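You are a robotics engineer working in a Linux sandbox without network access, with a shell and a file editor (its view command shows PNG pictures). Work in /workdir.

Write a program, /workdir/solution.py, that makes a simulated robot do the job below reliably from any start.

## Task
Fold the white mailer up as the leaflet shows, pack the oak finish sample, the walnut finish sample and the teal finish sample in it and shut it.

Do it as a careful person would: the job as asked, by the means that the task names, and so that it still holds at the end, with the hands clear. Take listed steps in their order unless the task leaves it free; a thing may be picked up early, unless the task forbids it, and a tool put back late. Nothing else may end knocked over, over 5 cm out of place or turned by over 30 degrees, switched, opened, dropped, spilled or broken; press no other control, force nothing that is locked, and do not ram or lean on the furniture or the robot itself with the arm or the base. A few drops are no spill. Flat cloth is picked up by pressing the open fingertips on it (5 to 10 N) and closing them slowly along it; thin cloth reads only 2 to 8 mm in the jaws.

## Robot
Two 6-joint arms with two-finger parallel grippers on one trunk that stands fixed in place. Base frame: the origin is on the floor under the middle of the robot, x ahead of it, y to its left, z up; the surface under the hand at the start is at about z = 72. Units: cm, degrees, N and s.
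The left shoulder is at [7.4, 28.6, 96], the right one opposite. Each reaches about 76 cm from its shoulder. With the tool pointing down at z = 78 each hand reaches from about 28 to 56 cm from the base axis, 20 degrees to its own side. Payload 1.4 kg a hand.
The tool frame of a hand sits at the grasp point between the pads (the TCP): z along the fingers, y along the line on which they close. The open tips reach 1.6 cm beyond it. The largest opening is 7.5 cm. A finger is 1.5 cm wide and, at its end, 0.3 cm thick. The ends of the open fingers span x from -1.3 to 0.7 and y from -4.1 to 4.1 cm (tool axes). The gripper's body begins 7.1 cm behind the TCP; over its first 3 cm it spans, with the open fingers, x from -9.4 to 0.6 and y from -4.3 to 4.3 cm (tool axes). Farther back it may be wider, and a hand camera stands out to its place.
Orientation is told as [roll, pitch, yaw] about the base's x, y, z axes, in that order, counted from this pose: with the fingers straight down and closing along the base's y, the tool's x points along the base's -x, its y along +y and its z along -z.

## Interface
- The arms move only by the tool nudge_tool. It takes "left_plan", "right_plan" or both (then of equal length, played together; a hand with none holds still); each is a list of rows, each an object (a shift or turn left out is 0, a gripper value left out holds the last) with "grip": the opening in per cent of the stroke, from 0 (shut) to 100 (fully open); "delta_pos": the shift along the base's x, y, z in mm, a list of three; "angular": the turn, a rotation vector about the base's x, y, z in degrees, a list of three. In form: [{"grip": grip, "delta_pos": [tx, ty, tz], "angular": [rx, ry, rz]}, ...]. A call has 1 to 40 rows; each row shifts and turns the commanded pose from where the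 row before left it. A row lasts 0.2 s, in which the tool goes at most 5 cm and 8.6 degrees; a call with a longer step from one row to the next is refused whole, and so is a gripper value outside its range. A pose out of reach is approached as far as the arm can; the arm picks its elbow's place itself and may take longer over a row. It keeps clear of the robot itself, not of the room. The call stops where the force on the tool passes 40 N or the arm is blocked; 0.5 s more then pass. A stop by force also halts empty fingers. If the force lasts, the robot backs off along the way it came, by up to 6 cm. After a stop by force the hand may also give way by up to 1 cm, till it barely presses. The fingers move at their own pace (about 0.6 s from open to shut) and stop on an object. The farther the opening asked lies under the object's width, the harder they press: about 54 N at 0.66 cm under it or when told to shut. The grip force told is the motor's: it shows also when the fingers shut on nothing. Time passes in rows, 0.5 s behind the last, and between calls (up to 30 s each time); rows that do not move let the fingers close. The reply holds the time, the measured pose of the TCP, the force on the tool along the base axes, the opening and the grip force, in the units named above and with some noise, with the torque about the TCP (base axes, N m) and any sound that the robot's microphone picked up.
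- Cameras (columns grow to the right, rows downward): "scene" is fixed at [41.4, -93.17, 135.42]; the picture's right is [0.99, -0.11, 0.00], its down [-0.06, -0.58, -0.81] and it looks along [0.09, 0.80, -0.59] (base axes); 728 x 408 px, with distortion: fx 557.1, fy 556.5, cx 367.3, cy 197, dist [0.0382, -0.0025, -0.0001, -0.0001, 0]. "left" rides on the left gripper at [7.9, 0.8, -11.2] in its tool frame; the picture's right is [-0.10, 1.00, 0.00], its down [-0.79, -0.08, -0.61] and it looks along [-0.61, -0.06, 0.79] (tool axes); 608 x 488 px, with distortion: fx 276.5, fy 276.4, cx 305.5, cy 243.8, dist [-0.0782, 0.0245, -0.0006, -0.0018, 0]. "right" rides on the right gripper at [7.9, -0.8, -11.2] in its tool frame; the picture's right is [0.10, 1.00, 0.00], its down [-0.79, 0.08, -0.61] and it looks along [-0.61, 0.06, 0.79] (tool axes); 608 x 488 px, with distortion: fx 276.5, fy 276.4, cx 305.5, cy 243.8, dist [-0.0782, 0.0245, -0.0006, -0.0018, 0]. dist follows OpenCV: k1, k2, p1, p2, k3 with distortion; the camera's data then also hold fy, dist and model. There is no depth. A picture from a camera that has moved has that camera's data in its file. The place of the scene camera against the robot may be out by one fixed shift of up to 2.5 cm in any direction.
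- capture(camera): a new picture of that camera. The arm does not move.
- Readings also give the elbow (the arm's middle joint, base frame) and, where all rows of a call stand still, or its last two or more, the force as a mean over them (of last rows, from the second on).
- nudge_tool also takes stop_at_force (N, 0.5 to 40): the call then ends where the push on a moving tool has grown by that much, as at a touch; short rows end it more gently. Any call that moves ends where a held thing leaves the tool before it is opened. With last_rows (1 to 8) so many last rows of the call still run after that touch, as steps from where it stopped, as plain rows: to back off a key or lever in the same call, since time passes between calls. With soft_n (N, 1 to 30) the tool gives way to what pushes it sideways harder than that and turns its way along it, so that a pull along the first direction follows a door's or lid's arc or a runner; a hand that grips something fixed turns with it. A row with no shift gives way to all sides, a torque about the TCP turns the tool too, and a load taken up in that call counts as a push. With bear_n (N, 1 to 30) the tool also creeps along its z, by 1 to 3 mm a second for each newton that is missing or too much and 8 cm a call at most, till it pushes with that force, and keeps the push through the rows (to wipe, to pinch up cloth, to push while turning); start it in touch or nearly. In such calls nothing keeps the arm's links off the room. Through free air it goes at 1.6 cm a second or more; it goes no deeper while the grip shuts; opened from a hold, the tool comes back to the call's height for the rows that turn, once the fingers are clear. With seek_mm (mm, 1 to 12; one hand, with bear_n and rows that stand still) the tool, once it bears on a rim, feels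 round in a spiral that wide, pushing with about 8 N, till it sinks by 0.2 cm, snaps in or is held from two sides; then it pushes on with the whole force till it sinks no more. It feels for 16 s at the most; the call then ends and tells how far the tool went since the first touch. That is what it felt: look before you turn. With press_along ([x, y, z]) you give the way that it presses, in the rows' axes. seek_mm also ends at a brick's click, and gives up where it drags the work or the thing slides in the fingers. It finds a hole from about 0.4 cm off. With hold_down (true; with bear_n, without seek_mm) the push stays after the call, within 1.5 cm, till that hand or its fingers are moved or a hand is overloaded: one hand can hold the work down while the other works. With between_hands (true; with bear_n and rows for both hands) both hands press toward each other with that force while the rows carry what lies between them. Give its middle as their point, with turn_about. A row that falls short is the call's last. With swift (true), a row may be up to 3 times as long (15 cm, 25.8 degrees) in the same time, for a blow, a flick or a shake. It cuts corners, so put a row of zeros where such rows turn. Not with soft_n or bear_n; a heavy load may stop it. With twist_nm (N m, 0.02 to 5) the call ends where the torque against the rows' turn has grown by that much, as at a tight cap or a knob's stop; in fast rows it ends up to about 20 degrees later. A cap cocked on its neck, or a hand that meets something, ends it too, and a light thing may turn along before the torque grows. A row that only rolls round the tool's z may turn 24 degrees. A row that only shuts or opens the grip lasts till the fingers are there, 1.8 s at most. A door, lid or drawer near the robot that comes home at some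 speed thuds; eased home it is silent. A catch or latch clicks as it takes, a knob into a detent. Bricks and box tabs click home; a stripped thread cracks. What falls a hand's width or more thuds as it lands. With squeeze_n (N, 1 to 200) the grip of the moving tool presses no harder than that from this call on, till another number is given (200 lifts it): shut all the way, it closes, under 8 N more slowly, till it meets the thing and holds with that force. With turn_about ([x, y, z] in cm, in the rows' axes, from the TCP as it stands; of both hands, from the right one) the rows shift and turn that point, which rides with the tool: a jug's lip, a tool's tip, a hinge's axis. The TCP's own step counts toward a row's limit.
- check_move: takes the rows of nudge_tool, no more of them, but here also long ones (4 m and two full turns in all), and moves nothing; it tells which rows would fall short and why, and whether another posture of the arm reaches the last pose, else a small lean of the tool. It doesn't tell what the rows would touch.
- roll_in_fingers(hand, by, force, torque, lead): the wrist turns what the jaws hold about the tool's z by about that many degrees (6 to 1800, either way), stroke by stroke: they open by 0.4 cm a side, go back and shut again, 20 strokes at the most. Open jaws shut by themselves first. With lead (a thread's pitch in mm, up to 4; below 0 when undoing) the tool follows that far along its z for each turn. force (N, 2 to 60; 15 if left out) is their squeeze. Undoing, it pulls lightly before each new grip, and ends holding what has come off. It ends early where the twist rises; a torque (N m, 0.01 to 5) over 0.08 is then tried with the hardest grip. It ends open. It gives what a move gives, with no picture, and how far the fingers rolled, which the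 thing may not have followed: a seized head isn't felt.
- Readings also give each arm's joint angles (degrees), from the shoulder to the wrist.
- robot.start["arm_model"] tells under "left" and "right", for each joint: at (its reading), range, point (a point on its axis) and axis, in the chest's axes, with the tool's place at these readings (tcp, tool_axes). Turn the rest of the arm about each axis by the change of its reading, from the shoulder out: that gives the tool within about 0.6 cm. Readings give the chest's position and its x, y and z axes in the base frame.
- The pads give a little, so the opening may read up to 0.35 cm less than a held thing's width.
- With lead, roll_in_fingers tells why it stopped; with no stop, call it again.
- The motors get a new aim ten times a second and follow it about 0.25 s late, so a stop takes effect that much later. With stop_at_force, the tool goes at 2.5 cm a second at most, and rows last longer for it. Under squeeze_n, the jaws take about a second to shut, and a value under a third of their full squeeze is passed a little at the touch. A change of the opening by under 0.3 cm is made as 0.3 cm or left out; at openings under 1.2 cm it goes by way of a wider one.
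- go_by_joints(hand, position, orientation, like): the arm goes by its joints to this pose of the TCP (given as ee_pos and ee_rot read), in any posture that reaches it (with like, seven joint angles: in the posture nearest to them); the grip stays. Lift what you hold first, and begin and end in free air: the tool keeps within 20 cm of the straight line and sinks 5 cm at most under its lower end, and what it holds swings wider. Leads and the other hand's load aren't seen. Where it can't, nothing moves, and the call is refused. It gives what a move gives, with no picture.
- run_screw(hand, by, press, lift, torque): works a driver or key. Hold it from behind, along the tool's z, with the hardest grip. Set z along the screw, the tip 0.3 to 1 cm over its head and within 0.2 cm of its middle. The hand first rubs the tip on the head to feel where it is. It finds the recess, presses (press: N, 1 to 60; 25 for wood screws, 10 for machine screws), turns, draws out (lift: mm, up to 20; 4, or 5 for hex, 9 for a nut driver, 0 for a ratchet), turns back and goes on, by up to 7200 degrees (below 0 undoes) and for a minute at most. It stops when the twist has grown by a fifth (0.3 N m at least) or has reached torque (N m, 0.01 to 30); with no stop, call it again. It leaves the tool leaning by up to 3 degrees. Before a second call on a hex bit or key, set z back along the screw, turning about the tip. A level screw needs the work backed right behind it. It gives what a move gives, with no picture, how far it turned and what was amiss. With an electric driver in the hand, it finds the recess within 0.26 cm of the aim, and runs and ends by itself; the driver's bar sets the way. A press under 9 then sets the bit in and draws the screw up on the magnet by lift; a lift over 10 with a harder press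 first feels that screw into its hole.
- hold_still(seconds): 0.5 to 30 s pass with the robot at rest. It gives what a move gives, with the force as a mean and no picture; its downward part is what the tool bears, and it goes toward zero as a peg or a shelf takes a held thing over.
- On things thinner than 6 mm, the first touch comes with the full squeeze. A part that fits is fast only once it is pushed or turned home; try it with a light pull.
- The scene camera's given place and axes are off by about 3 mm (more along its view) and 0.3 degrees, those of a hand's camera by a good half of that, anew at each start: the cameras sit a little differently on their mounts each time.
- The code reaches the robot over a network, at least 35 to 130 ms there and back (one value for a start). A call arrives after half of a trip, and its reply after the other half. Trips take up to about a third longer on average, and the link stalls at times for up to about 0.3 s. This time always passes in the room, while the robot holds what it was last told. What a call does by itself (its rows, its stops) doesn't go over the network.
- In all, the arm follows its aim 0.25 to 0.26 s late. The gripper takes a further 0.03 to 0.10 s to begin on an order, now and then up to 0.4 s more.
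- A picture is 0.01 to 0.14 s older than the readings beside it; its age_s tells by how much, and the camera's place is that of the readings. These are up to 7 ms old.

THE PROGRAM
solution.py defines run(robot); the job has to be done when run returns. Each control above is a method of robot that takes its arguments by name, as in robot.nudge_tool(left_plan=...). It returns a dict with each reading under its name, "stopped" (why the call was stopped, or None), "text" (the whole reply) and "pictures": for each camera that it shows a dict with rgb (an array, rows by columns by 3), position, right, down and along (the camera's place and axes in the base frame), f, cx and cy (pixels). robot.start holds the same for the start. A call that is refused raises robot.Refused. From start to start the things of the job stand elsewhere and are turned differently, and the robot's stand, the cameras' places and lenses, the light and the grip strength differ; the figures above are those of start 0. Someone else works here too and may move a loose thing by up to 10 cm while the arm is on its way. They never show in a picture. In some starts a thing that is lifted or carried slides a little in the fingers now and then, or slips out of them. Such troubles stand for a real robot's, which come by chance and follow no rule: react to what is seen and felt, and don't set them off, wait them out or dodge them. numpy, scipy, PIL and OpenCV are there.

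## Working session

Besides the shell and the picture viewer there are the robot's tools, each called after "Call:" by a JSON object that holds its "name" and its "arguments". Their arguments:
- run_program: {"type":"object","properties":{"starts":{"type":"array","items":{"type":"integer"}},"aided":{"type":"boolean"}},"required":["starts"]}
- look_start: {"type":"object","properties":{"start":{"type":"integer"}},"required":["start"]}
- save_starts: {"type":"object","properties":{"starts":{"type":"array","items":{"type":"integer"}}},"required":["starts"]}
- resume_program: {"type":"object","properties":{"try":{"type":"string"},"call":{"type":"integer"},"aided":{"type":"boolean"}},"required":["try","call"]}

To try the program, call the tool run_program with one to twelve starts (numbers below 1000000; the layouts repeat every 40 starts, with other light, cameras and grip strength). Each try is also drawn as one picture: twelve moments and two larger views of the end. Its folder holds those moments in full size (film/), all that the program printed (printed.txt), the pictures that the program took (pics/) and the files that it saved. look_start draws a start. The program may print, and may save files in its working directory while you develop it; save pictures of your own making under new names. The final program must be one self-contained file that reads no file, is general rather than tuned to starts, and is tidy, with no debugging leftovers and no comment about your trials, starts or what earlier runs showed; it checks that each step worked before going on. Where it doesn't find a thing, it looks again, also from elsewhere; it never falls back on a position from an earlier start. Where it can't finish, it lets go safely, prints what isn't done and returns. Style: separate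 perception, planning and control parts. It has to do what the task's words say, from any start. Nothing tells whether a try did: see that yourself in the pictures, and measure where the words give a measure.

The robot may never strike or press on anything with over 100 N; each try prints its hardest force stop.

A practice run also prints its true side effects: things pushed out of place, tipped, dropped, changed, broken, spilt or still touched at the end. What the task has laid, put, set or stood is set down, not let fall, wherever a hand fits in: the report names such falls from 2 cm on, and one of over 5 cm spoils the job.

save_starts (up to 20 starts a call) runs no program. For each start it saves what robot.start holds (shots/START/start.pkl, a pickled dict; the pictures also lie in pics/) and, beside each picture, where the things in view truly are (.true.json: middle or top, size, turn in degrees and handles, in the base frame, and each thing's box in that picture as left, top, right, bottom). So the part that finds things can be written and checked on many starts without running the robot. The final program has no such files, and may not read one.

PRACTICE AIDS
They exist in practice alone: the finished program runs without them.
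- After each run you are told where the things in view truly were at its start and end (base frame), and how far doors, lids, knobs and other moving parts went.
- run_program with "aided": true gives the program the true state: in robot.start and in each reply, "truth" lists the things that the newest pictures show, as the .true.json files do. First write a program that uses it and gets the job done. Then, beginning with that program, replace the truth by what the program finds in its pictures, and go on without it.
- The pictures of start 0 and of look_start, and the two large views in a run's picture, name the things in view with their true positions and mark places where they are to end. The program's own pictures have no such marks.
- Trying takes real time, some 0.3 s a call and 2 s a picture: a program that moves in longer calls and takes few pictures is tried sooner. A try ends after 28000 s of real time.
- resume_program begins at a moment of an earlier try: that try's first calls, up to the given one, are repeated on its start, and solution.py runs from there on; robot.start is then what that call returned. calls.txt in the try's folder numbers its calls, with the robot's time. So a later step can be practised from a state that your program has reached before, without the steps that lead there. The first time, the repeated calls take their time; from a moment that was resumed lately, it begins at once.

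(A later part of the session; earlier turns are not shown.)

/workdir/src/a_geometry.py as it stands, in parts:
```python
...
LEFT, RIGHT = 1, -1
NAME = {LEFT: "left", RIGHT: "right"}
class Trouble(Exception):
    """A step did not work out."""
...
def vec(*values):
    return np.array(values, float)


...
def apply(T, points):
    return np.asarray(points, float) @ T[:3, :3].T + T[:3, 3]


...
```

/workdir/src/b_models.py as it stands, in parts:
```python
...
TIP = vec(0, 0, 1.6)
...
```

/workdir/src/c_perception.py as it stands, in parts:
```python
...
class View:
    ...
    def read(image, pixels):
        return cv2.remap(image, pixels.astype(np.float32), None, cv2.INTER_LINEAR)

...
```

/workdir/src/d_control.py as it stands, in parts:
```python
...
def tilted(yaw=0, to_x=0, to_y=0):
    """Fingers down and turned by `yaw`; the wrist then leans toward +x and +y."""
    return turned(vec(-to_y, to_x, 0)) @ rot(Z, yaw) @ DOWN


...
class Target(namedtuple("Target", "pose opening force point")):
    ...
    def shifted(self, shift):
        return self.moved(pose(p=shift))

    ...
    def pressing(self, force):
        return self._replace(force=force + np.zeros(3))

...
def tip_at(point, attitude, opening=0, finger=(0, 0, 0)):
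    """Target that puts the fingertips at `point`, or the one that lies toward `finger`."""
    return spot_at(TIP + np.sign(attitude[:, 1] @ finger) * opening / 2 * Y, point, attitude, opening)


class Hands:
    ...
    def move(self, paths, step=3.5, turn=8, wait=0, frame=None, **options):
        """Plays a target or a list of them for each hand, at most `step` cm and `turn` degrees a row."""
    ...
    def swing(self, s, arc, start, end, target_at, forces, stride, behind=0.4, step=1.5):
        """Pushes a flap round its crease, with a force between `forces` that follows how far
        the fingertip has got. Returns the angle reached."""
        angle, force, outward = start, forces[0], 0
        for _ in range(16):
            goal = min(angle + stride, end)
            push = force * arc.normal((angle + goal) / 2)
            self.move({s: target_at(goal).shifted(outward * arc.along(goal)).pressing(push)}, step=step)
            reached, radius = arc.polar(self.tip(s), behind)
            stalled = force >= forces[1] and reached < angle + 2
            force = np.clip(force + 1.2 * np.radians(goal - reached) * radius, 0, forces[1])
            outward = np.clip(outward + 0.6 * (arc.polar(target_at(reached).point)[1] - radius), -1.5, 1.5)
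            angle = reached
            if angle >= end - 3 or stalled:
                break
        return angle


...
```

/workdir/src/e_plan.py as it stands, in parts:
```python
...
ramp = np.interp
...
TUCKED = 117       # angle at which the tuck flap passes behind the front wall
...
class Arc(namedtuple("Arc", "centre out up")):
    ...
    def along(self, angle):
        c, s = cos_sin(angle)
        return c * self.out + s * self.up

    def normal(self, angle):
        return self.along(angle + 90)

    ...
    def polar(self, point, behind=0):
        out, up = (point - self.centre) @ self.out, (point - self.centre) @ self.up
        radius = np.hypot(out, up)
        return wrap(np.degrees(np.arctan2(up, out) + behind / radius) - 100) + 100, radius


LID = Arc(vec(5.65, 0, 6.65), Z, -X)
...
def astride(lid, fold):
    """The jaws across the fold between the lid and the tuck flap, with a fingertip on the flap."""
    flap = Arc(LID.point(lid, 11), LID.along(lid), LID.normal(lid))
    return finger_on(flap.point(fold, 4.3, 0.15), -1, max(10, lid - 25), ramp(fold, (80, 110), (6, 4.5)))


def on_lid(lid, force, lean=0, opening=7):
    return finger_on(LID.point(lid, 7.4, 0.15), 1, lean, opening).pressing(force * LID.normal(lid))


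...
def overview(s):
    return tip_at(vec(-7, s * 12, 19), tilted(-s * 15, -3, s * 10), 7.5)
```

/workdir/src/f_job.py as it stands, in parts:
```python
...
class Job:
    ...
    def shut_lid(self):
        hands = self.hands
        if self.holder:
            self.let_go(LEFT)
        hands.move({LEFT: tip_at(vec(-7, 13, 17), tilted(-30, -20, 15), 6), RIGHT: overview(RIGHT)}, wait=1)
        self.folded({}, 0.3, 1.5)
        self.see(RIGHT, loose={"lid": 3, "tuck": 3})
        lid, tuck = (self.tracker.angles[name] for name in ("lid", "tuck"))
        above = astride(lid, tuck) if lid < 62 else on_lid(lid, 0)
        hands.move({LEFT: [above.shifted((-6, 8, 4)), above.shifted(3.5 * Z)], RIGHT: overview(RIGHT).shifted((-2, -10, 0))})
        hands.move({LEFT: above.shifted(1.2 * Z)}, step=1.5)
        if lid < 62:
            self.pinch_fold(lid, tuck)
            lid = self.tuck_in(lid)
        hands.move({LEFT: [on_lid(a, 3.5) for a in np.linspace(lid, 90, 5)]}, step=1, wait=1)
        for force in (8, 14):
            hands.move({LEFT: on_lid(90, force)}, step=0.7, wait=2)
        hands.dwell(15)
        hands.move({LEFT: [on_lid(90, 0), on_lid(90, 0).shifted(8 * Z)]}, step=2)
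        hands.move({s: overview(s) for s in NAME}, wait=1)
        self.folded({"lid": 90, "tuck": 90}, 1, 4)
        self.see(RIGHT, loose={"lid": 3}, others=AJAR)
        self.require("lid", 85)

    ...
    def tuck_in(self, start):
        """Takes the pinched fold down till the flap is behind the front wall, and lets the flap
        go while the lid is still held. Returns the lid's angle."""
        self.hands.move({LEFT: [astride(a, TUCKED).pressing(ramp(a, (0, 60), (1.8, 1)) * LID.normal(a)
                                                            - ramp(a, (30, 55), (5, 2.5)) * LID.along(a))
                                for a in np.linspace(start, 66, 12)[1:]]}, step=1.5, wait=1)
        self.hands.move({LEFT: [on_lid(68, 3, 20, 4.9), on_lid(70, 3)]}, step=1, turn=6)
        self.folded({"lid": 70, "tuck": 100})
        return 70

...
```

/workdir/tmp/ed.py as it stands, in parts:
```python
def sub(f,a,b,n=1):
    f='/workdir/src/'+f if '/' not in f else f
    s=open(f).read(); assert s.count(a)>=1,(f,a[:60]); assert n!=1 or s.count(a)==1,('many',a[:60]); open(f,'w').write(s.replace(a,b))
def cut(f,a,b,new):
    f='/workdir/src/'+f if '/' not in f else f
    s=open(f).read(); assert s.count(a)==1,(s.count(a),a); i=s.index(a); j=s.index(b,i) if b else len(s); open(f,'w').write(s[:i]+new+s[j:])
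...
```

```bash
cd /workdir && cat build.py offs.sh lg.sh sm.sh; cat off.py; cat dev.py; cat tmp/ed.py tmp/t5.py tmp/sp.py
```

```text
"""build.py [final] [cheat] [last=N] [resume=RUN_START:STEP] [x=file]"""
import sys,glob,pickle,base64,zlib
A=dict((a.split('=')+[1])[:2] for a in sys.argv[1:])
s=''.join(open(f).read() for f in sorted(glob.glob('/workdir/src/[a-z]_*.py')))
if 'final' not in A:
    s+=open('/workdir/dev.py').read()
    if 'cheat' in A: s+='CHEAT = True\n'
    if 'last' in A: s+=f"LAST = {A['last']}\n"
    if 'rec' in A: s+=f"MAXREC = {A['rec']}\n"
    if 'x' in A: s+=open('/workdir/'+A['x']+'.py').read()
    if 'resume' in A:
        r,k=A['resume'].split(':');r=r.split('_');d=glob.glob(f'/workdir/runs/{int(r[0]):03d}_start'+(r[1] if len(r)>1 else '*'))[0]
        ck=[c for c in pickle.load(open(d+'/ck.pkl','rb')) if (c['calls']==int(k[1:]) if k[0]=='c' else c['step']==int(k))][0]
        if 'step' in A: ck['step']=int(A['step'])
        s+="RESUME = pickle.loads(zlib.decompress(base64.b64decode(%r)))\nMODEL = RESUME['model']\n"%base64.b64encode(zlib.compress(pickle.dumps(ck)))
        s+='''def _init(self, start):
    self.arms = {s: Arm(MODEL['arm_model'][name], np.array(MODEL['chest position'], float)) for s, name in NAME.items()}
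    self.__dict__.update(RESUME['tr'] | dict(arms=self.arms))
Tracker.__init__ = _init
_hinit = Hands.__init__
def _hands(self, robot, tracker):
    robot.start = dict(robot.start, **RESUME['reply']); _hinit(self, robot, tracker)
Hands.__init__ = _hands
'''
        print('resume',d.split('/')[-1],'call',ck['calls'])
open('/workdir/solution.py','w').write(s);compile(s,'s','exec')
#!/bin/bash
cd /workdir
export OMP_NUM_THREADS=1 OPENBLAS_NUM_THREADS=1
printf '%s\n' "$@" | xargs -P2 -I{} sh -c 'python off.py {} > /tmp/o{}.txt 2>&1'
for s in "$@"; do echo "--- $s"; grep -v "arms [12]\.[0-9]" /tmp/o$s.txt | cut -c1-170 | tail -12; grep -A6 "TROUBLE\|Traceback" /tmp/off$s/log.txt | cut -c1-160 | head -8; done
#!/bin/bash
# lg.sh RUN_START [from step] [to step]
d=$(ls -d /workdir/runs/$(printf %03d ${1%%_*})_start${1##*_} ); awk -v a=${2:-0} -v b=${3:-99} '/^== /{s=$2} s>=a&&s<=b' $d/log.txt | cut -c1-${W:-230}
#!/bin/bash
# sm.sh RUN : steps, looks and troubles of each start
for d in /workdir/runs/$(printf %03d $1)_start${2:-*}; do echo "#### ${d##*/}"; grep -E '^(== .*RECOVER|!!|END|Traceback|LOOK.*FAILED)|stopped|short by' $d/log.txt | cut -c1-${W:-200}; done
"""offline check: off.py START [-v] [seed]"""
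import sys,pickle,numpy as np,os,glob
sys.path.insert(0,'/workdir/tmp')
import model as M; from geo import truth,start,mframe
from scipy.spatial.transform import Rotation as Rot
PLAT=dict(p=M.box((-20,15),(-36,36),(79,85.3)))
VERB='-v' in sys.argv;CARDS='-c' in sys.argv
class Fake:
    class Refused(Exception): pass
    def __init__(s,n,seed):
        st=start(n);s.start=st;s.T=truth(n);s.t=0;s.seed=seed;s.out=[];s.hist=[]
        s.P={h:M.H(M.rmat(st[h+'_ee_rot']),st[h+'_ee_pos']) for h in M.KIN}; s.q={h:np.delete(st[h+'_joint angles'],2) for h in M.KIN}; s.o={h:7.5 for h in M.KIN}
    def attach(s,job,g):
        s.job=job;s.g=g;tr=job.tracker;c,a=mframe(s.T);p=np.r_[c,g['wrap'](np.degrees(a)+90)]
        if s.seed: tr.state[3:]+=np.random.default_rng(s.seed).normal(size=36)*np.tile(g['Arm'].SPREAD,2)
        ex=tr.expect
        def expect(*a): ex(*a);tr.state[:3]=p;tr.expect=ex
        tr.expect=expect
        def samples(h,plane,span):
            return {k:(job.samples[k] if k in job.samples else np.r_[s.T[k+' finish sample']['centre'][:2],s.T[k+' finish sample']['yaw']])-np.r_[plane[:2,3],0] for k in g['SAMPLES']}
        def at(h,t):
            return sys._getframe(1).f_locals['name']
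        job.eyes.samples=samples;job.eyes.sample_at=at
        aim=g['Arm'].aim;s.miss=s.lean=0
        def aim0(arm,goal,force,point,joints,error):
            c,j=aim(arm,goal,force*0,point,joints,error);T=arm.true_tool(j+arm.sag(j),error)
            s.miss=max(s.miss,np.linalg.norm(g['apply'](T@g['inverse'](goal),point)-point));s.lean=max(s.lean,np.linalg.norm(g['turn_vector'](T[:3,:3]@goal[:3,:3].T)));return c,j
        g['Arm'].aim=aim0
    def reply(s):
        r=dict(t=round(s.t,1),stopped=None,text='',pictures={})
        for h in M.KIN:
            r.update({h+'_ee_pos':s.P[h][:3,3].copy(),h+'_ee_rot':Rot.from_matrix(s.P[h][:3,:3]@M.R0).as_euler('xyz',degrees=True),h+'_opening':s.o[h],h+'_joint angles':np.insert(s.q[h],2,0)})
        w=s.g['caller']() or ''
        if w.startswith(('pick','pack')): r['right_opening']=max(5.2,s.o['right'])
        if w.startswith('hold_side'): r['left_opening']=r['right_opening']=.9
        if w.startswith('press_hom'): r['text']='click click'
        if w.startswith('lift_edge'): s.job.tracker.angles['base']=12
        return r
    def hold_still(s,seconds): s.t+=seconds;return s.reply()
    def nudge_tool(s,left_plan=None,right_plan=None,**kw):
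        pl={h:p for h,p in (('left',left_plan),('right',right_plan)) if p}; n=len(next(iter(pl.values()))); s.t+=0.2*n+0.6;g=s.g;tr=s.job.tracker
        cl=(99,'','');pc=(99,'');err=0;low=(99,'');lim={h:99 for h in pl};cards={};S_={'left':1,'right':-1}
        PP=g['panel_poses'](tr.angles);ob={k:M.ap(g['on_table'](tr.place)@PP[k],[[x,y,z] for x,y in P.outline for z in(0,.3)]) for k,P in g['PANELS'].items()}
        ob.update({k:M.ap(g['on_table'](v),M.box((-4,4),(-2.6,2.6),(0,3))) for k,v in s.job.samples.items() if k not in s.job.packed})
        for i in range(n):
            for h,p in pl.items():
                r=p[i];T=s.P[h];T[:3,3]+=np.array(r.get('delta_pos',[0,0,0]))/10;T[:3,:3]=Rot.from_rotvec(r.get('angular',[0,0,0]),degrees=True).as_matrix()@T[:3,:3]
                if 'grip' in r: s.o[h]=r['grip']*0.075
                s.q[h],e=M.KIN[h].ik(T,s.q[h]);err=max(err,e);lim[h]=min(lim[h],np.abs(s.q[h][:,None]-M.KIN[h].lim).min())
            if i%2==0 or i==n-1:
                S={h:M.arm_shapes(h,s.q[h],s.o[h]) for h in M.KIN}
                cl=min(cl,M.clearance(S['left'],S['right'],skip=()))
                for h in pl:
                    pc=min(pc,M.clearance({k:v for k,v in S[h].items() if k not in('upper','elbow')},PLAT,skip=())[:2])
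                    pc=min(pc,(min(v[:,0].min() for k,v in S[h].items() if k in('cam','rod','motor','m5','rail'))-11,'x11'))
                    arm=tr.arms[S_[h]];Tt=arm.true_tool(s.q[h]+arm.sag(s.q[h]),tr.error(S_[h]));hs={k:M.ap(Tt,v) for k,v in M.hand_shapes(s.o[h]).items()}
                    low=min(low,min((v[:,2].min()-72,k) for k,v in hs.items() if k not in('f1','f2')))
                    if CARDS:
                        for k,v in ob.items():
                            d=M.clearance(hs,{k:v},skip=())
                            if d[0]<.6: key=h[0]+'.'+(k if ' ' not in k else ''.join(w[0] for w in k.split()))+('' if d[1] in('f1','f2') else ':'+d[1]);cards[key]=min(cards.get(key,9),d[0])
        bad=err>0.1 or s.miss>.3 or cl[0]<2.5 or pc[0]<2 or low[0]<0.5
        if bad or VERB or cards or s.lean>2: print('!!' if bad else '  ',g['caller'](),*(['ik%.1f'%err]*bool(err>.1)+['miss%.1f'%s.miss]*bool(s.miss>.3)+['lean%.0f'%s.lean]*bool(s.lean>2)+['arms %.1f %s %s'%cl]*(cl[0]<4)+['plat %.1f %s'%pc]*bool(pc[0]<3)+['low %.1f %s'%low]*bool(low[0]<1)),*['%s%s'%(k,'' if d<.05 else '~%.1f'%d) for k,d in cards.items()],*[f'{h[0]}{np.round(s.q[h]).astype(int)}' for h in pl if bad or VERB],np.round(tr.place) if bad else '')
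        s.miss=s.lean=0
        return s.reply()
if __name__=='__main__':
    a=[int(x) for x in sys.argv[1:] if x[0]!='-'];os.makedirs('/tmp/off%d'%a[0],exist_ok=True);os.chdir('/tmp/off%d'%a[0]);open('log.txt','w')
    src=''.join(open(f).read() for f in sorted(glob.glob('/workdir/src/[a-z]_*.py')))+open('/workdir/dev.py').read()+'FAKE=True\n'
    f=Fake(a[0],a[1] if len(a)>1 else 0);g={};exec(compile(src,'/workdir/solution.py','exec'),g);g['run'](f);print('time',round(f.t))


# ================= development harness (not part of the final program)
import base64, inspect, pickle, time, traceback, zlib
np.set_printoptions(precision=1, suppress=True, linewidth=200)
_final_run = run


class Spy:
    def __init__(s, robot):
        s._r = robot; s.start = robot.start; s.Refused = robot.Refused; s.calls = 0; s.now = {}; s.T = {}; s.t = robot.start.get('t', 0)
        s.note(robot.start); s.shown = {}; s.heard = ''
    def note(s, r):
        s.t = r.get('t', s.t); s.now = {t['name']: t for t in r.get('truth', [])}; s.T.update(s.now)
    def __getattr__(s, k):
        def f(**kw):
            r = getattr(s._r, k)(**kw); s.calls += 1; s.note(r); s.last = r; s.heard += r.get('text', '') + '\n'; return r
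        return f
    def angles(s):
        o = {}
        for n, t in s.now.items():
            if 'now' in t: o[n.replace('white mailer ', '').replace('lid wing', 'wing').replace('tuck flap', 'tuck')] = t['now']
        return o
    def changes(s):
        o = []
        for n, a in sorted(s.angles().items()):
            if abs(a - s.shown.get(n, 0)) >= 1.5: s.shown[n] = a; o.append('%s=%.0f' % (short(n), a))
        return ' '.join(o)
    def place(s):
        m = s.now.get('white mailer')
        if not m: return None
        a = m['yaw']; v = [wrap(np.degrees(np.arctan2(t['axis'][1], t['axis'][0])) - a, 90) for t in s.now.values() if 'axis' in t and abs(t['axis'][2]) < .03]
        v = [x for x in v if abs(x) < .7]
        return np.r_[m['centre'][:2], wrap(a + 90 + (np.mean(v) if v else 0))]


def short(n): return n if ' ' not in n else ''.join(w[0] for w in n.split())
def log(*a): print(' '.join(' '.join(str(x) for x in a).split()).replace('[ ', '[').replace(' ]', ']'), file=open('log.txt', 'a'))
def caller():
    for f in inspect.stack(0)[2:]:
        if isinstance(f.frame.f_locals.get('self'), Job) or f.function.startswith('x_'): return '%s:%d' % (f.function[:12], f.lineno)
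def planar(T): return np.r_[T[:2, 3], np.degrees(np.arctan2(T[1, 0], T[0, 0]))]


def run(robot):
    spy = Spy(robot); job = Job(spy); H, E = job.hands, job.eyes; D = dict(G=None, pics=[], ck=[]); first = 0; t0 = time.process_time()
    def true_place():
        p = spy.place()
        return None if p is None or D['G'] is None else planar(D['G'] @ on_table(p))
    def box_error(always=False):
        p = true_place()
        if p is None: return ''
        e = planar(inverse(H.frame) @ on_table(p)); t = spy.now['white mailer']['tilt']; d = e - D.get('e', 0 * e)
        if not always and np.hypot(d[0], d[1]) < .25 and abs(d[2]) < 1: return ' tilt%d' % t if t > 1 else ''
        D['e'] = e
        return 'B%s' % e + (' tilt%d' % t if t > 1 else '')
    move = H.move
    def logged_move(paths, *a, **kw):
        spy.heard = ''
        try: move(paths, *a, **kw)
        finally:
            o = []
            for s in paths:
                e = H.frame[:3, :3].T @ (H.tip(s, WORLD) - apply(H.target[s].pose, TIP))
                o.append('%s%s%s%s%s' % (NAME[s][0].upper(), H.tip(s), 'l%.0f' % np.degrees(np.arccos(-H.tool(s)[2, 2])) if LEAN else '', 'e%s' % e if np.linalg.norm(e) > .55 else '', ' o%.1f' % H.opening(s) if H.opening(s) > .05 else ''))
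            x = {l for l in spy.heard.split('\n') if any(k in l for k in ('heard', 'short by', 'stopped', 'left the')) and not l.startswith(('stops so', 'stopped: None'))}
            D['ck'].append(pickle.loads(pickle.dumps(dict(state(), step=None))))
            log('%.0f#%d' % (spy.t, spy.calls), caller(), *o, spy.changes(), box_error(), *[l[:150] for l in x])
    H.move = logged_move
    picture = E.picture
    def logged_picture(s):
        tr = job.tracker; o = picture(s); p = spy.last['pictures'].get(NAME[s])
        if p: D['pics'].append(dict(s=s, pic=dict(p, rgb=None), png=cv2.imencode('.png', np.asarray(p['rgb']))[1], joints=o[1], state=tr.state.copy(), cov=tr.covariance.copy(), angles=dict(tr.angles), truth=dict(spy.now), true_place=true_place(),
                               true_angles=dict(spy.shown, **spy.angles()), tools={h: (H.tool(h, WORLD), H.opening(h)) for h in NAME}, where=caller(), t=spy.t))
        return o
    E.picture = logged_picture
    look = E.look
    def logged_look(s, loose=None, *a, **kw):
        if FAKE: return True
        fit = look(s, loose, *a, **kw); tr = job.tracker; A = spy.angles(); D['pics'][-1].update(loose=loose, args=(a, kw))
        log('  LOOK', len(D['pics']) - 1, NAME[s], 'share %.2f score %d' % (fit.share(), fit.score) if fit else 'FAILED', tr.place, box_error(True),
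            *['%s %.0f/%s' % (short(n), tr.angles[n], '%.0f' % A[n] if n in A else '?') for n in dict.fromkeys([*(loose or ()), *[n for n in A if abs(A[n] - tr.angles[n]) > 8]])])
        if CHEAT and true_place() is not None:
            tr.angles.update(A); e = true_place() - tr.place
            if np.hypot(e[0], e[1]) > .6 or abs(wrap(e[2])) > 2.5: log('  CHEAT'); tr.state[:3] += np.r_[e[:2], wrap(e[2])]
            return fit or True
        return fit
    E.look = logged_look
    samples = E.samples
    def logged_samples(s, plane, span):
        o = samples(s, plane, span); D['pics'][-1].update(plane=plane, span=span); log('  SAMPLES', len(D['pics']) - 1, *['%s%s' % (k[0], v) for k, v in o.items()]); return o
    if not FAKE: E.samples = logged_samples
    sample_at = E.sample_at
    def logged_at(s, top):
        o = sample_at(s, top); D['pics'][-1].update(top=top); log('  SAMPLE_AT', len(D['pics']) - 1, o); return o
    if not FAKE: E.sample_at = logged_at
    def state(): return dict(tr={k: v for k, v in job.tracker.__dict__.items() if k not in ('arms', 'expect')}, hands={k: v for k, v in H.__dict__.items() if k in ('command', 'grip', 'clicks')}, target={s: tuple(t) for s, t in H.target.items()},
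                             job={k: v for k, v in job.__dict__.items() if k not in ('tracker', 'hands', 'eyes', 'stages', 'recover', 'origin')}, G=D['G'], calls=spy.calls, shown=spy.shown, reply={k: v for k, v in H.reply.items() if k not in ('pictures', 'truth', 'arm_model')}, model=MODEL or {k: robot.start[k] for k in ('arm_model', 'chest position')})
    if RESUME:
        st = RESUME; job.tracker.__dict__.update(st['tr'] | dict(arms=job.tracker.arms)); H.__dict__.update(st['hands']); H.target = {s: Target(*t) for s, t in st['target'].items()}
        job.__dict__.update(st['job']); job.board = job.board or list(job.samples.values()); job.site = job.tracker.place[:2] if job.site is None else job.site; job.tracker.angles.setdefault('base', 0.); D['G'] = st['G']; spy.calls = st['calls']; spy.shown = st['shown']; first = st['step'] or 0; H.reply = st['reply']
    stages = job.stages(); count = [0]; index = iter(range(99))
    def wrapped(i, text, step):
        def f():
            if i == 1 and D['G'] is None and spy.place() is not None: D['G'] = H.frame @ inverse(on_table(spy.place()))
            if not any(c['step'] == i for c in D['ck']): D['ck'].append(pickle.loads(pickle.dumps(dict(state(), step=i))))
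            log('==', i, text, 'call', spy.calls); D['i'] = i
            if i >= LAST: raise KeyboardInterrupt
            try: step()
            except Trouble as e: log('!! TROUBLE', e); raise
        return f
    def skipped(i, f):
        def g():
            if i >= first or count[0]: count[0] = count[0] or 1; f()
        return g
    def dress(step): i = next(index); return skipped(i, wrapped(i, getattr(step, 'func', step).__name__ + str(getattr(step, 'args', '')), step))
    job.stages = lambda: (st._replace(steps=[dress(x) for x in st.steps]) for st in stages)
    recover = job.recover
    def logged_recover():
        log('== %d RECOVER call %d' % (D['i'], spy.calls)); count[0] += 1
        if count[0] > MAXREC + 1: raise KeyboardInterrupt
        try: recover()
        except Trouble as e: log('!! TROUBLE', e); raise
    job.recover = logged_recover
    real = Job; globals()['Job'] = type('J', (), dict(__new__=lambda c, r: job)); globals()['caller'].__globals__['Job0'] = real
    try:
        if FAKE: robot.attach(job, globals())
        if EXPERIMENT: EXPERIMENT(job, spy)
        else: _final_run(robot)
    except KeyboardInterrupt: pass
    except Trouble as e: log('!! TROUBLE', e)
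    except Exception: log(traceback.format_exc()); print(traceback.format_exc()[-500:])
    finally:
        log('END t %.0f cpu %.0f' % (spy.t, time.process_time() - t0), *['%s=%.0f' % (short(n), a) for n, a in spy.shown.items()])
        pickle.dump(D['pics'], open('pics.pkl', 'wb')); pickle.dump(D['ck'], open('ck.pkl', 'wb'))


def caller():
    f = inspect.currentframe().f_back.f_back
    while f:
        if type(f.f_locals.get('self')).__name__ == 'Job' and f.f_code.co_name not in ('see', '<lambda>') or f.f_code.co_name.startswith('x_'): return '%s:%d' % (f.f_code.co_name[:9], f.f_lineno)
        f = f.f_back


LEAN = True; FAKE = False; CHEAT = False; RESUME = None; MODEL = None; LAST = 99; MAXREC = 2; EXPERIMENT = None
def sub(f,a,b,n=1):
    f='/workdir/src/'+f if '/' not in f else f
    s=open(f).read(); assert s.count(a)>=1,(f,a[:60]); assert n!=1 or s.count(a)==1,('many',a[:60]); open(f,'w').write(s.replace(a,b))
def cut(f,a,b,new):
    f='/workdir/src/'+f if '/' not in f else f
    s=open(f).read(); assert s.count(a)==1,(s.count(a),a); i=s.index(a); j=s.index(b,i) if b else len(s); open(f,'w').write(s[:i]+new+s[j:])
C,D,P,J,G='c_perception.py','d_control.py','e_plan.py','f_job.py','g_run.py'
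exec(open('/workdir/tmp/t1.py').read())
def relook(run,i,loose=None,others=None,verbose=True):
    P,tr=load(run);p=P[i];p['angles'].setdefault('base',0.);V,cam=setup(tr,p)
    E=Eyes(None,tr,None);E.picture=lambda s:(V,p['joints'],cam)
    fit0=tr.fit
    def fit(s,v,j,place,angles,loose):
        f=fit0(s,v,j,place,angles,loose)
        if verbose and f: print('   from',{short(k):round(angles[k]) for k in loose},'->',{short(k):round(f.angles[k]) for k in loose},'%.2f %d'%(f.share(),f.score))
        return f
    tr.fit=fit
    a,kw=p['args'];kw=dict(kw)
    if others is not None: a=();kw['others']=others
    f=E.look(p['s'],loose or p['loose'],*a,**kw)
    print(run,i,'FAILED' if not f else {short(k):'%.0f/%.0f'%(tr.angles[k],p['true_angles'].get(k,np.nan)) for k in loose or p['loose']});return P,tr,V,f
def short(n): return n if ' ' not in n else ''.join(w[0] for w in n.split())
if __name__=='__main__':
    relook((87,0),17)
    for i in (29,30): relook((87,11),i,{'back wall':8,'right back ear':10,'right front ear':10,'front wall':2,'lid':2,'right wing':3})
    for r,i in (((87,28),22),((87,28),23),((87,33),18),((87,33),19)): relook(r,i,{'base':8,'front wall':3},[{'base':12,'front wall':0}])
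import sys,pickle,cv2,numpy as np,glob
# sp.py RUN_START:idx ... -> z.png
ims=[]
for a in sys.argv[1:]:
    r,i=a.split(':');r,s=r.split('_');P=pickle.load(open(f'/workdir/runs/{int(r):03d}_start{s}/pics.pkl','rb'))
    im=cv2.imdecode(P[int(i)]['png'],1)[...,::-1].copy();cv2.putText(im,a,(5,20),0,.6,(0,0,255),2);ims.append(im)
n=min(len(ims),3 if len(ims)!=4 else 2)
while len(ims)%n: ims.append(0*ims[0])
cv2.imwrite('/workdir/z.png',np.vstack([np.hstack(ims[i:i+n]) for i in range(0,len(ims),n)]))
```

```bash
cd /workdir; cat /tmp/o5.txt | tail -70
```

```text
!! stand_bac:1163 arms 2.2 rail f1 r[45 75 35 31 73 70] [41. 11. 80.]
!! fold_fron:1221 arms 1.6 f2 f1 r[35 55 88  4 69 61] [41. 12. 80.]
!! fold_fron:1223 arms 2.1 f2 f1 r[ 37  41  65  66  83 -23] [41. 12. 80.]
!! fold_ear:1355 arms 2.5 root root r[ 49  40 111  -7  74 -21] [38. 14.  0.]
!! roll_side:1427 arms 2.2 root f1 r[ 54  42  91  27 115  49] [38. 14.  0.]
!! roll_side:1430 arms 2.5 root root r[ 54  44  92  23 116  49] [38. 14.  0.]
!! roll_side:1430 arms 2.1 rail m5 r[ 54  48  94  16 116  49] [38. 14.  0.]
!! let_go:1332 arms 2.3 root m5 l[ 11   7 133  33  66 -78] [38. 14.  0.]
   fold_ear:1354 lean21 
!! shut_lid:1703 plat 2.0 cam l[ 16  -4 127  33  81 -12] r[36 25 86 60 83 21] [42.  7.  0.]
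The mailer is folded, packed and shut.
time 497
```

```bash
cd /workdir && cat tmp/k2.py; cat > tmp/e17.py <<'EOF'
exec(open('tmp/ed.py').read())
sub(J,"hands.move({LEFT: tip_at(vec(-7, 13, 17), tilted(-30, -20, 15), 6), RIGHT: overview(RIGHT)}, wait=1)","hands.move({s: overview(s) for s in NAME}, wait=1)")
EOF
python tmp/e17.py; python build.py rec=0 resume=89_43:26; cat tmp/t1.py | head -30
```

```text
import sys,glob,pickle,numpy as np
sys.path.insert(0,'/workdir/tmp')
import model as M; from geo import start
src=''.join(open(f).read() for f in sorted(glob.glob('/workdir/src/[a-z]_*.py')));exec(src)
np.set_printoptions(precision=1,suppress=True,linewidth=200)
tr=Tracker(start(5))
def att(yaw,lean,side): return rot(Y,-lean)@tilted(yaw,0,side)
for s,yaw,side,l0 in ((1,-90,20,10),(1,-90,20,15),(1,-90,15,20),(1,-90,25,15)):
  print(s,yaw,side,l0)
  for place in ((41.5,7,0),(38.5,7,0),(44.5,7,5),(44.5,4,-8),(38.5,19,0),(41,25,0)):
    o=[]
    for p,lean in (((2,0,23),l0),((1.8,0,15.7),l0),((-3,0,12),l0),((-4.2,0,6.9),41),((-8.5,0,9.3),0),((-9,0,6.8),0)):
        t=tip_at(vec(*p),att(yaw,lean,side),4.5,-X)
        g=t.moved(on_table(place)).pose;j=tr.arms[s].reach(g,tr.arms[s].zero,tr.error(s))
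        o.append('None' if j is None else ','.join(str(int(x)) for x in j))
    print('  ',place,*o,sep=' | ')
resume 089_start43 call 335
exec(open('/workdir/tmp/dv.py').read())
def load(run):
    d=glob.glob('/workdir/runs/%03d_start%s'%run)[0]
    P=pickle.load(open(d+'/pics.pkl','rb'));ck=pickle.load(open(d+'/ck.pkl','rb'))
    tr=Tracker.__new__(Tracker);tr.__dict__.update(ck[0]['tr']);M=ck[0]['model']
    tr.arms={s:Arm(M['arm_model'][n],np.array(M['chest position'],float)) for s,n in NAME.items()}
    return P,tr
def setup(tr,p):
    V=View(dict(p['pic'],rgb=cv2.imdecode(p['png'],1)));tr.state=p['state'].copy();tr.covariance=p['cov'].copy();tr.angles=dict(p['angles'])
    cam=tr.camera(p['s'],p['joints'],tr.error(p['s']))
    for h,(T,o) in p['tools'].items():
        for sh in hand_shapes(o): V.hide(apply(inverse(cam)@T,sh))
    return V,cam
```

Call:
{"name": "resume_program", "arguments": {"try": "089_start43", "call": 335, "aided": true}}

```text
start 43: the program ran to its end; ended at 646 s after 20 calls; force stops 0; side effects: none; picture: runs/090_start43/film.png
truly, at the start (base frame, cm): white mailer middle [46.6, 13.2, 72.1], turned -79.0 degrees; oak finish sample middle [43.0, -28.7, 74.2], turned -65.0 degrees; white mailer inside top [47.0, 13.3, 72.3], turned -79.0 degrees; walnut finish sample middle [51.2, -24.9, 74.2], turned -65.0 degrees; teal finish sample middle [59.4, -21.2, 74.2], turned -65.0 degrees; white shop rag middle [20.0, -67.0, 90.3], its own corners [[12.8, -74.1, 90.1], [13.4, -74.2, 90.3], [13.5, -73.9, 90.4], [13.1, -73.4, 90.6]], 27% lying open; white mailer front wall middle [37.9, 11.5, 72.1], turned to 0.0 degrees (shut 90.0, open 0.0); white mailer left front ear middle [35.7, 23.3, 72.1], turned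 to -0.0 degrees (shut 90.0, open 0.0); white mailer right front ear middle [40.4, -0.3, 72.1], turned to -0.0 degrees (shut 90.0, open 0.0); white mailer left outer wall middle [44.1, 26.1, 72.1], turned to -0.0 degrees (shut 90.0, open 0.0); white mailer right outer wall middle [49.2, 0.4, 72.1], turned to -0.0 degrees (shut 90.0, open 0.0); lipping strip middle [45.0, -70.0, 90.9], turned 90.0 degrees; white mailer left wall top middle [43.4, 29.6, 72.1], turned to 0.0 degrees (shut 90.0, open 0.0); white mailer right wall top middle [49.9, -3.2, 72.1], turned to 0.0 degrees (shut 90.0, open 0.0); white mailer back wall middle [55.4, 14.9, 72.1], turned to -0.0 degrees (shut 90.0, open 0.0); white mailer left inner wall middle [42.7, 33.0, 72.1], turned to 0.0 degrees (shut 90.0, open 0.0)
truly, at the end (base frame, cm): white mailer middle [37.0, 13.3, 72.1], turned -62.0 degrees; oak finish sample middle [37.8, 12.9, 73.1], turned 29.0 degrees; white mailer inside top [37.4, 13.5, 72.3], turned -62.0 degrees; walnut finish sample middle [37.9, 12.8, 74.7], turned 29.0 degrees; teal finish sample middle [37.8, 12.7, 76.3], turned 29.0 degrees; white mailer tuck flap middle [37.0, 13.3, 89.6], turned to 68.0 degrees (shut 90.0, open 0.0); white mailer left lid wing middle [34.6, 21.8, 83.4], turned to 91.0 degrees (shut 90.0, open 0.0); white mailer lid middle [40.8, 15.3, 84.0], turned to 14.2 degrees (shut 90.0, open 0.0); white mailer left wall top middle [32.5, 21.7, 78.7], turned to 88.2 degrees (shut 90.0, open 0.0); white mailer right lid wing middle [42.7, 6.7, 83.4], turned to 94.9 degrees (shut 90.0, open 0.0); white mailer left inner wall middle [32.7, 21.4, 75.5], turned to 91.1 degrees (shut 90.0, open 0.0); white mailer left outer wall middle [32.4,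 22.0, 75.4], turned to 89.6 degrees (shut 90.0, open 0.0); white mailer left front ear middle [29.7, 20.2, 75.3], turned to 89.5 degrees (shut 90.0, open 0.0); white mailer right wall top middle [41.5, 4.9, 78.7], turned to 80.9 degrees (shut 90.0, open 0.0); white mailer back wall middle [42.0, 16.0, 75.4], turned to 90.2 degrees (shut 90.0, open 0.0); white mailer front wall middle [32.0, 10.6, 75.4], turned to 89.5 degrees (shut 90.0, open 0.0)
truly, parts that move: white mailer front wall turns from 90 (shut) to 0 (open) degrees: 0 at the start, -0.2 to 136.1 on the way, 89.5 at the end; white mailer left front ear turns from 90 (shut) to 0 (open) degrees: -0 at the start, -3 to 151 on the way, 89.5 at the end; white mailer right front ear turns from 90 (shut) to 0 (open) degrees: -0 at the start, -3 to 150.5 on the way, 89.5 at the end; white mailer left outer wall turns from 90 (shut) to 0 (open) degrees: -0 at the start, -0.2 to 90.4 on the way, 89.6 at the end; white mailer right outer wall turns from 90 (shut) to 0 (open) degrees: -0 at the start, -0.2 to 90.4 on the way, 89.6 at the end; white mailer left wall top turns from 90 (shut) to 0 (open) degrees: 0 at the start, 0 to 98.3 on the way, 88.2 at the end; white mailer right wall top turns from 90 (shut) to 0 (open) degrees: 0 at the start, 0 to 98.1 on the way, 80.9 at the end; white mailer back wall turns from 90 (shut) to 0 (open) degrees: -0 at the start, -0 to 154.9 on the way, 90.2 at the end
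```

```bash
cd /workdir; W=190 ./lg.sh 90_43; ls runs/090_start43 runs/090_start43/film
```

```text
== 26 shut_lid call 335
600#336 let_go:1330 L[-1.8 9.4 5.1]l54 o0.9
601#337 let_go:1331 L[-1.6 9.2 5.2]l54 o3.0 lwt=88
602#338 let_go:1332 L[-5.6 9.1 9.7]l54 o3.0
605#339 shut_lid:1703 L[-7.2 12. 19.1]l10 o7.5 R[-7. -11.9 19.1]l10 o7.5
LOOK 0 right share 0.92 score 145 [42.2 7.3 -2.4] B[0. 0. 0.9] lid 1/? tuck 60/58 lwt 80/88
608#341 shut_lid:1708 L[4.7 -0.3 24.]l22 o6.0 R[-8.9 -21.8 18.8]l10 o7.5
609#342 shut_lid:1709 L[4.6 -0.5 21.4]l22 o6.0
612#343 pinch_fol:1731 L[4.2 -0.4 16.8]l23e[0.4 0.2 0.4] o4.6 lid=3 tuck=119
613#344 pinch_fol:1735 L[4.3 -0.4 16.5]l23e[0.5 0.2 0.1] o4.6 tuck=124
614#345 pinch_fol:1735 L[4.3 -0.5 16.5]l23 o4.6
618#346 tuck_in:1740 L[-1. -0.9 10.2]l49e[1.7 -0.3 1.7] o4.3 bw=91 lid=43 tuck=136 B[-0.4 -0.1 0.3]
620#347 tuck_in:1743 L[-1. -1.2 11.5]l23e[3.8 -0.5 1.9] o7.1 lid=26 tuck=99
622#348 shut_lid:1713 L[-0.3 -1.5 9.3]l25e[4.9 -0.9 2.3] o7.0 lid=30 tuck=115 B[-0.7 -0.2 1.4]
623#349 shut_lid:1715 L[-0.3 -1.6 9.2]l25e[4.9 -1. 2.2] o7.0
625#350 shut_lid:1715 L[-0.3 -1.7 9.2]l25e[4.9 -1.1 2.2] o7.0
644#353 shut_lid:1717 L[-5.4 -0.4 14.7]l19 o7.0 lid=14 tuck=77 B[-5.7 0.7 1.4] stopped in row 8 (left hand): the held thing left the tool; the commanded pose is now the measured one
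646#354 shut_lid:1718 L[-7. 11.9 18.8]l10 o7.5 R[-6.9 -11.9 19.]l11 o7.5 tuck=68 B[-5.1 5.5 30.7]
LOOK 1 right share 0.88 score 129 [37.3 13. 27.4] B[0.1 -0. 0.8] lid 18/14 lwt 80/88
!! TROUBLE the lid stands at 18 degrees
== 26 RECOVER call 355
END t 646 cpu 5 bw=91 fw=88 lfe=90 rfe=90 lbe=89 rbe=89 low=89 lwt=88 riw=100 row=90 rwt=80 liw=90 lw=91 lid=14 rw=95 tuck=68
runs/090_start43:
calls.txt
ck.pkl
film
film.png
log.txt
pics
pics.pkl
printed.txt
solution.py

runs/090_start43/film:
00_0s.png
01_23s.png
02_52s.png
03_78s.png
04_107s.png
05_146s.png
06_204s.png
07_256s.png
08_320s.png
09_398s.png
10_524s.png
11_646s.png
```

View /workdir/runs/090_start43/film.png

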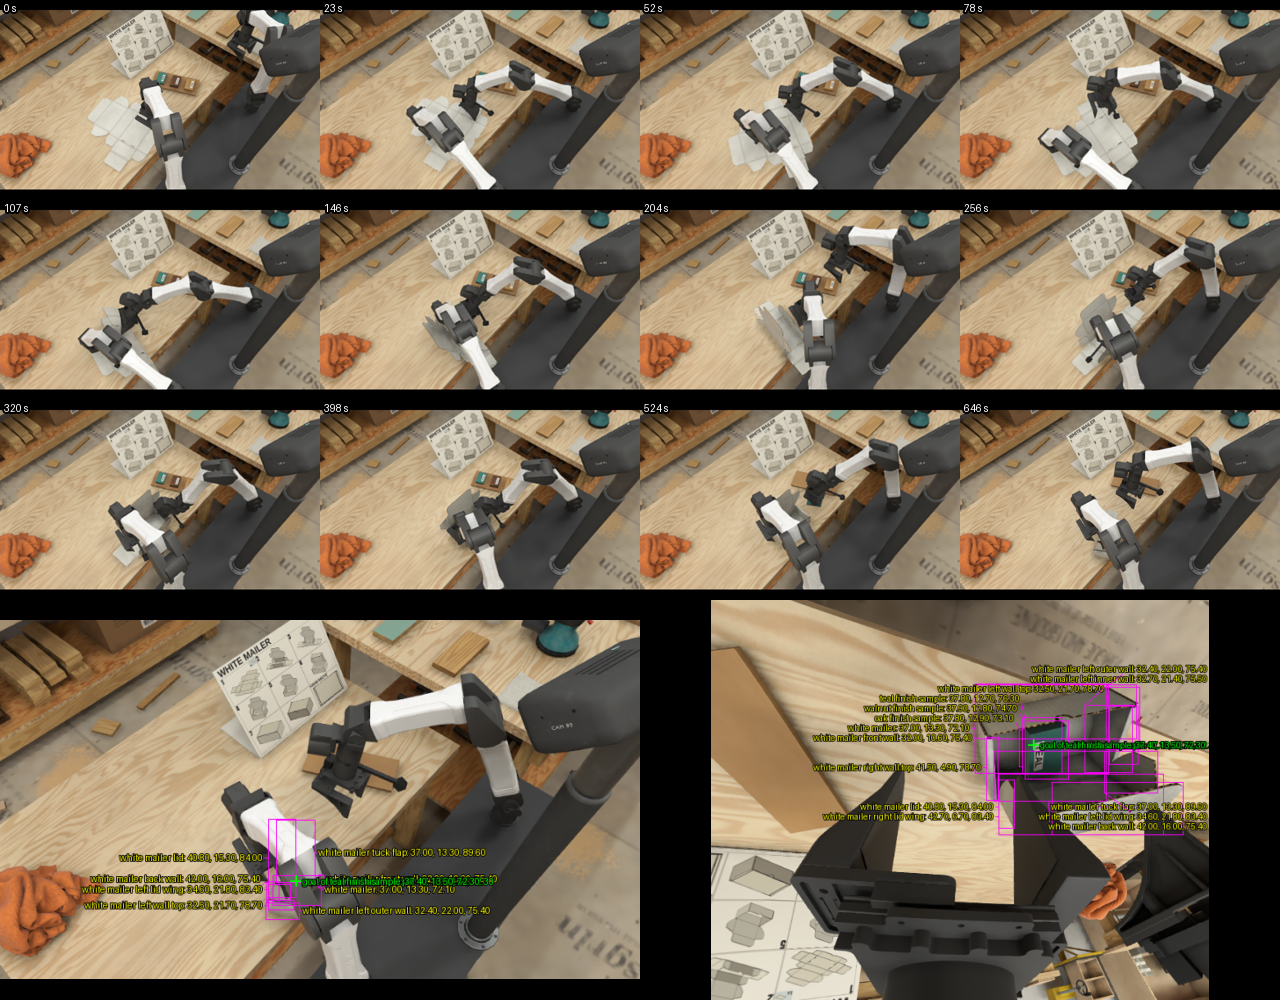

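```bash
cd /workdir && cat > tmp/e18.py <<'EOF'
exec(open('tmp/ed.py').read())
sub(D,"""            push = force * arc.normal((angle + goal) / 2)
            self.move({s: target_at(goal).shifted(outward * arc.along(goal)).pressing(push)}, step=step)
""","""            target = target_at(goal).shifted(outward * arc.along(goal))
            self.move({s: target.pressing(target.force + force * arc.normal((angle + goal) / 2))}, step=step)
""")
sub(D,"arc.polar(target_at(reached).point)[1] - radius","arc.polar(apply(target_at(reached).pose, TIP))[1] - radius")
cut(J,"        self.hands.move({LEFT: [astride(a, TUCKED).pressing(ramp","        self.hands.move({LEFT: [on_lid(68","""        def carried(a):
            return astride(a, TUCKED).pressing(-ramp(a, (30, 55), (4.5, 2)) * LID.along(a))

        if self.hands.swing(LEFT, LID, start, 67, carried, (2, 7), 9, behind=-1.85, step=1) < 62:
            raise Trouble("the lid does not come down")
""")
EOF
python tmp/e18.py; python build.py rec=0 resume=89_43:26
```

```text
resume 089_start43 call 335
```

Call:
{"name": "resume_program", "arguments": {"try": "089_start43", "call": 335, "aided": true}}

```text
start 43: the program ran to its end; ended at 650 s after 25 calls; force stops 0; side effects: none; picture: runs/091_start43/film.png
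truly, at the start (base frame, cm): white mailer middle [46.6, 13.2, 72.1], turned -79.0 degrees; oak finish sample middle [43.0, -28.7, 74.2], turned -65.0 degrees; white mailer inside top [47.0, 13.3, 72.3], turned -79.0 degrees; walnut finish sample middle [51.2, -24.9, 74.2], turned -65.0 degrees; teal finish sample middle [59.4, -21.2, 74.2], turned -65.0 degrees; white shop rag middle [20.0, -67.0, 90.3], its own corners [[12.8, -74.1, 90.1], [13.4, -74.2, 90.3], [13.5, -73.9, 90.4], [13.1, -73.4, 90.6]], 27% lying open; white mailer front wall middle [37.9, 11.5, 72.1], turned to 0.0 degrees (shut 90.0, open 0.0); white mailer left front ear middle [35.7, 23.3, 72.1], turned to -0.0 degrees (shut 90.0, open 0.0); white mailer right front ear middle [40.4, -0.3, 72.1], turned to -0.0 degrees (shut 90.0, open 0.0); white mailer left outer wall middle [44.1, 26.1, 72.1], turned to -0.0 degrees (shut 90.0, open 0.0); white mailer right outer wall middle [49.2, 0.4, 72.1], turned to -0.0 degrees (shut 90.0, open 0.0); lipping strip middle [45.0, -70.0, 90.9], turned 90.0 degrees; white mailer left wall top middle [43.4, 29.6, 72.1], turned to 0.0 degrees (shut 90.0, open 0.0); white mailer right wall top middle [49.9, -3.2, 72.1], turned to 0.0 degrees (shut 90.0, open 0.0); white mailer back wall middle [55.4, 14.9, 72.1], turned to -0.0 degrees (shut 90.0, open 0.0); white mailer left inner wall middle [42.7, 33.0, 72.1], turned to 0.0 degrees (shut 90.0, open 0.0)
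truly, at the end (base frame, cm): white mailer middle [41.7, 7.5, 72.1], turned -92.0 degrees; white mailer left wall top middle [42.0, 17.0, 78.7], turned to 88.2 degrees (shut 90.0, open 0.0); white mailer right wall top middle [41.4, -2.0, 78.7], turned to 80.9 degrees (shut 90.0, open 0.0); white mailer left front ear middle [38.9, 17.1, 75.3], turned to 89.5 degrees (shut 90.0, open 0.0); white mailer left lid wing middle [42.1, 16.2, 76.0], turned to 91.1 degrees (shut 90.0, open 0.0); white mailer left outer wall middle [42.1, 17.4, 75.4], turned to 89.6 degrees (shut 90.0, open 0.0); white mailer left inner wall middle [42.0, 16.7, 75.5], turned to 91.1 degrees (shut 90.0, open 0.0); white mailer right lid wing middle [41.5, -1.0, 76.0], turned to 95.1 degrees (shut 90.0, open 0.0); white mailer right inner wall middle [41.4, -1.6, 75.6], turned to 98.4 degrees (shut 90.0, open 0.0); white mailer right outer wall middle [41.4, -2.3, 75.4], turned to 89.6 degrees (shut 90.0, open 0.0); white mailer lid middle [41.7, 7.5, 78.4], turned to 91.2 degrees (shut 90.0, open 0.0); white mailer front wall middle [36.0, 7.7, 75.4], turned to 89.2 degrees (shut 90.0, open 0.0); white mailer tuck flap middle [36.3, 7.7, 75.3], turned to 88.4 degrees (shut 90.0, open 0.0); white mailer back wall middle [47.3, 7.3, 75.4], turned to 91.2 degrees (shut 90.0, open 0.0); sample board middle [51.2, -24.9, 72.7], turned -65.0 degrees
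truly, parts that move: white mailer front wall turns from 90 (shut) to 0 (open) degrees: 0 at the start, 0 to 89.5 on the way, 89.2 at the end; white mailer left front ear turns from 90 (shut) to 0 (open) degrees: -0 at the start, -0 to 89.5 on the way, 89.5 at the end; white mailer right front ear turns from 90 (shut) to 0 (open) degrees: -0 at the start, -0 to -0 on the way, -0 at the end; white mailer left outer wall turns from 90 (shut) to 0 (open) degrees: -0 at the start, -0 to 89.7 on the way, 89.6 at the end; white mailer right outer wall turns from 90 (shut) to 0 (open) degrees: -0 at the start, -0 to 89.6 on the way, 89.6 at the end; white mailer left wall top turns from 90 (shut) to 0 (open) degrees: 0 at the start, 0 to 89.4 on the way, 88.2 at the end; white mailer right wall top turns from 90 (shut) to 0 (open) degrees: 0 at the start, 0 to 80.9 on the way, 80.9 at the end; white mailer back wall turns from 90 (shut) to 0 (open) degrees: -0 at the start, -0 to 91.2 on the way, 91.2 at the end
The mailer is folded, packed and shut.
```

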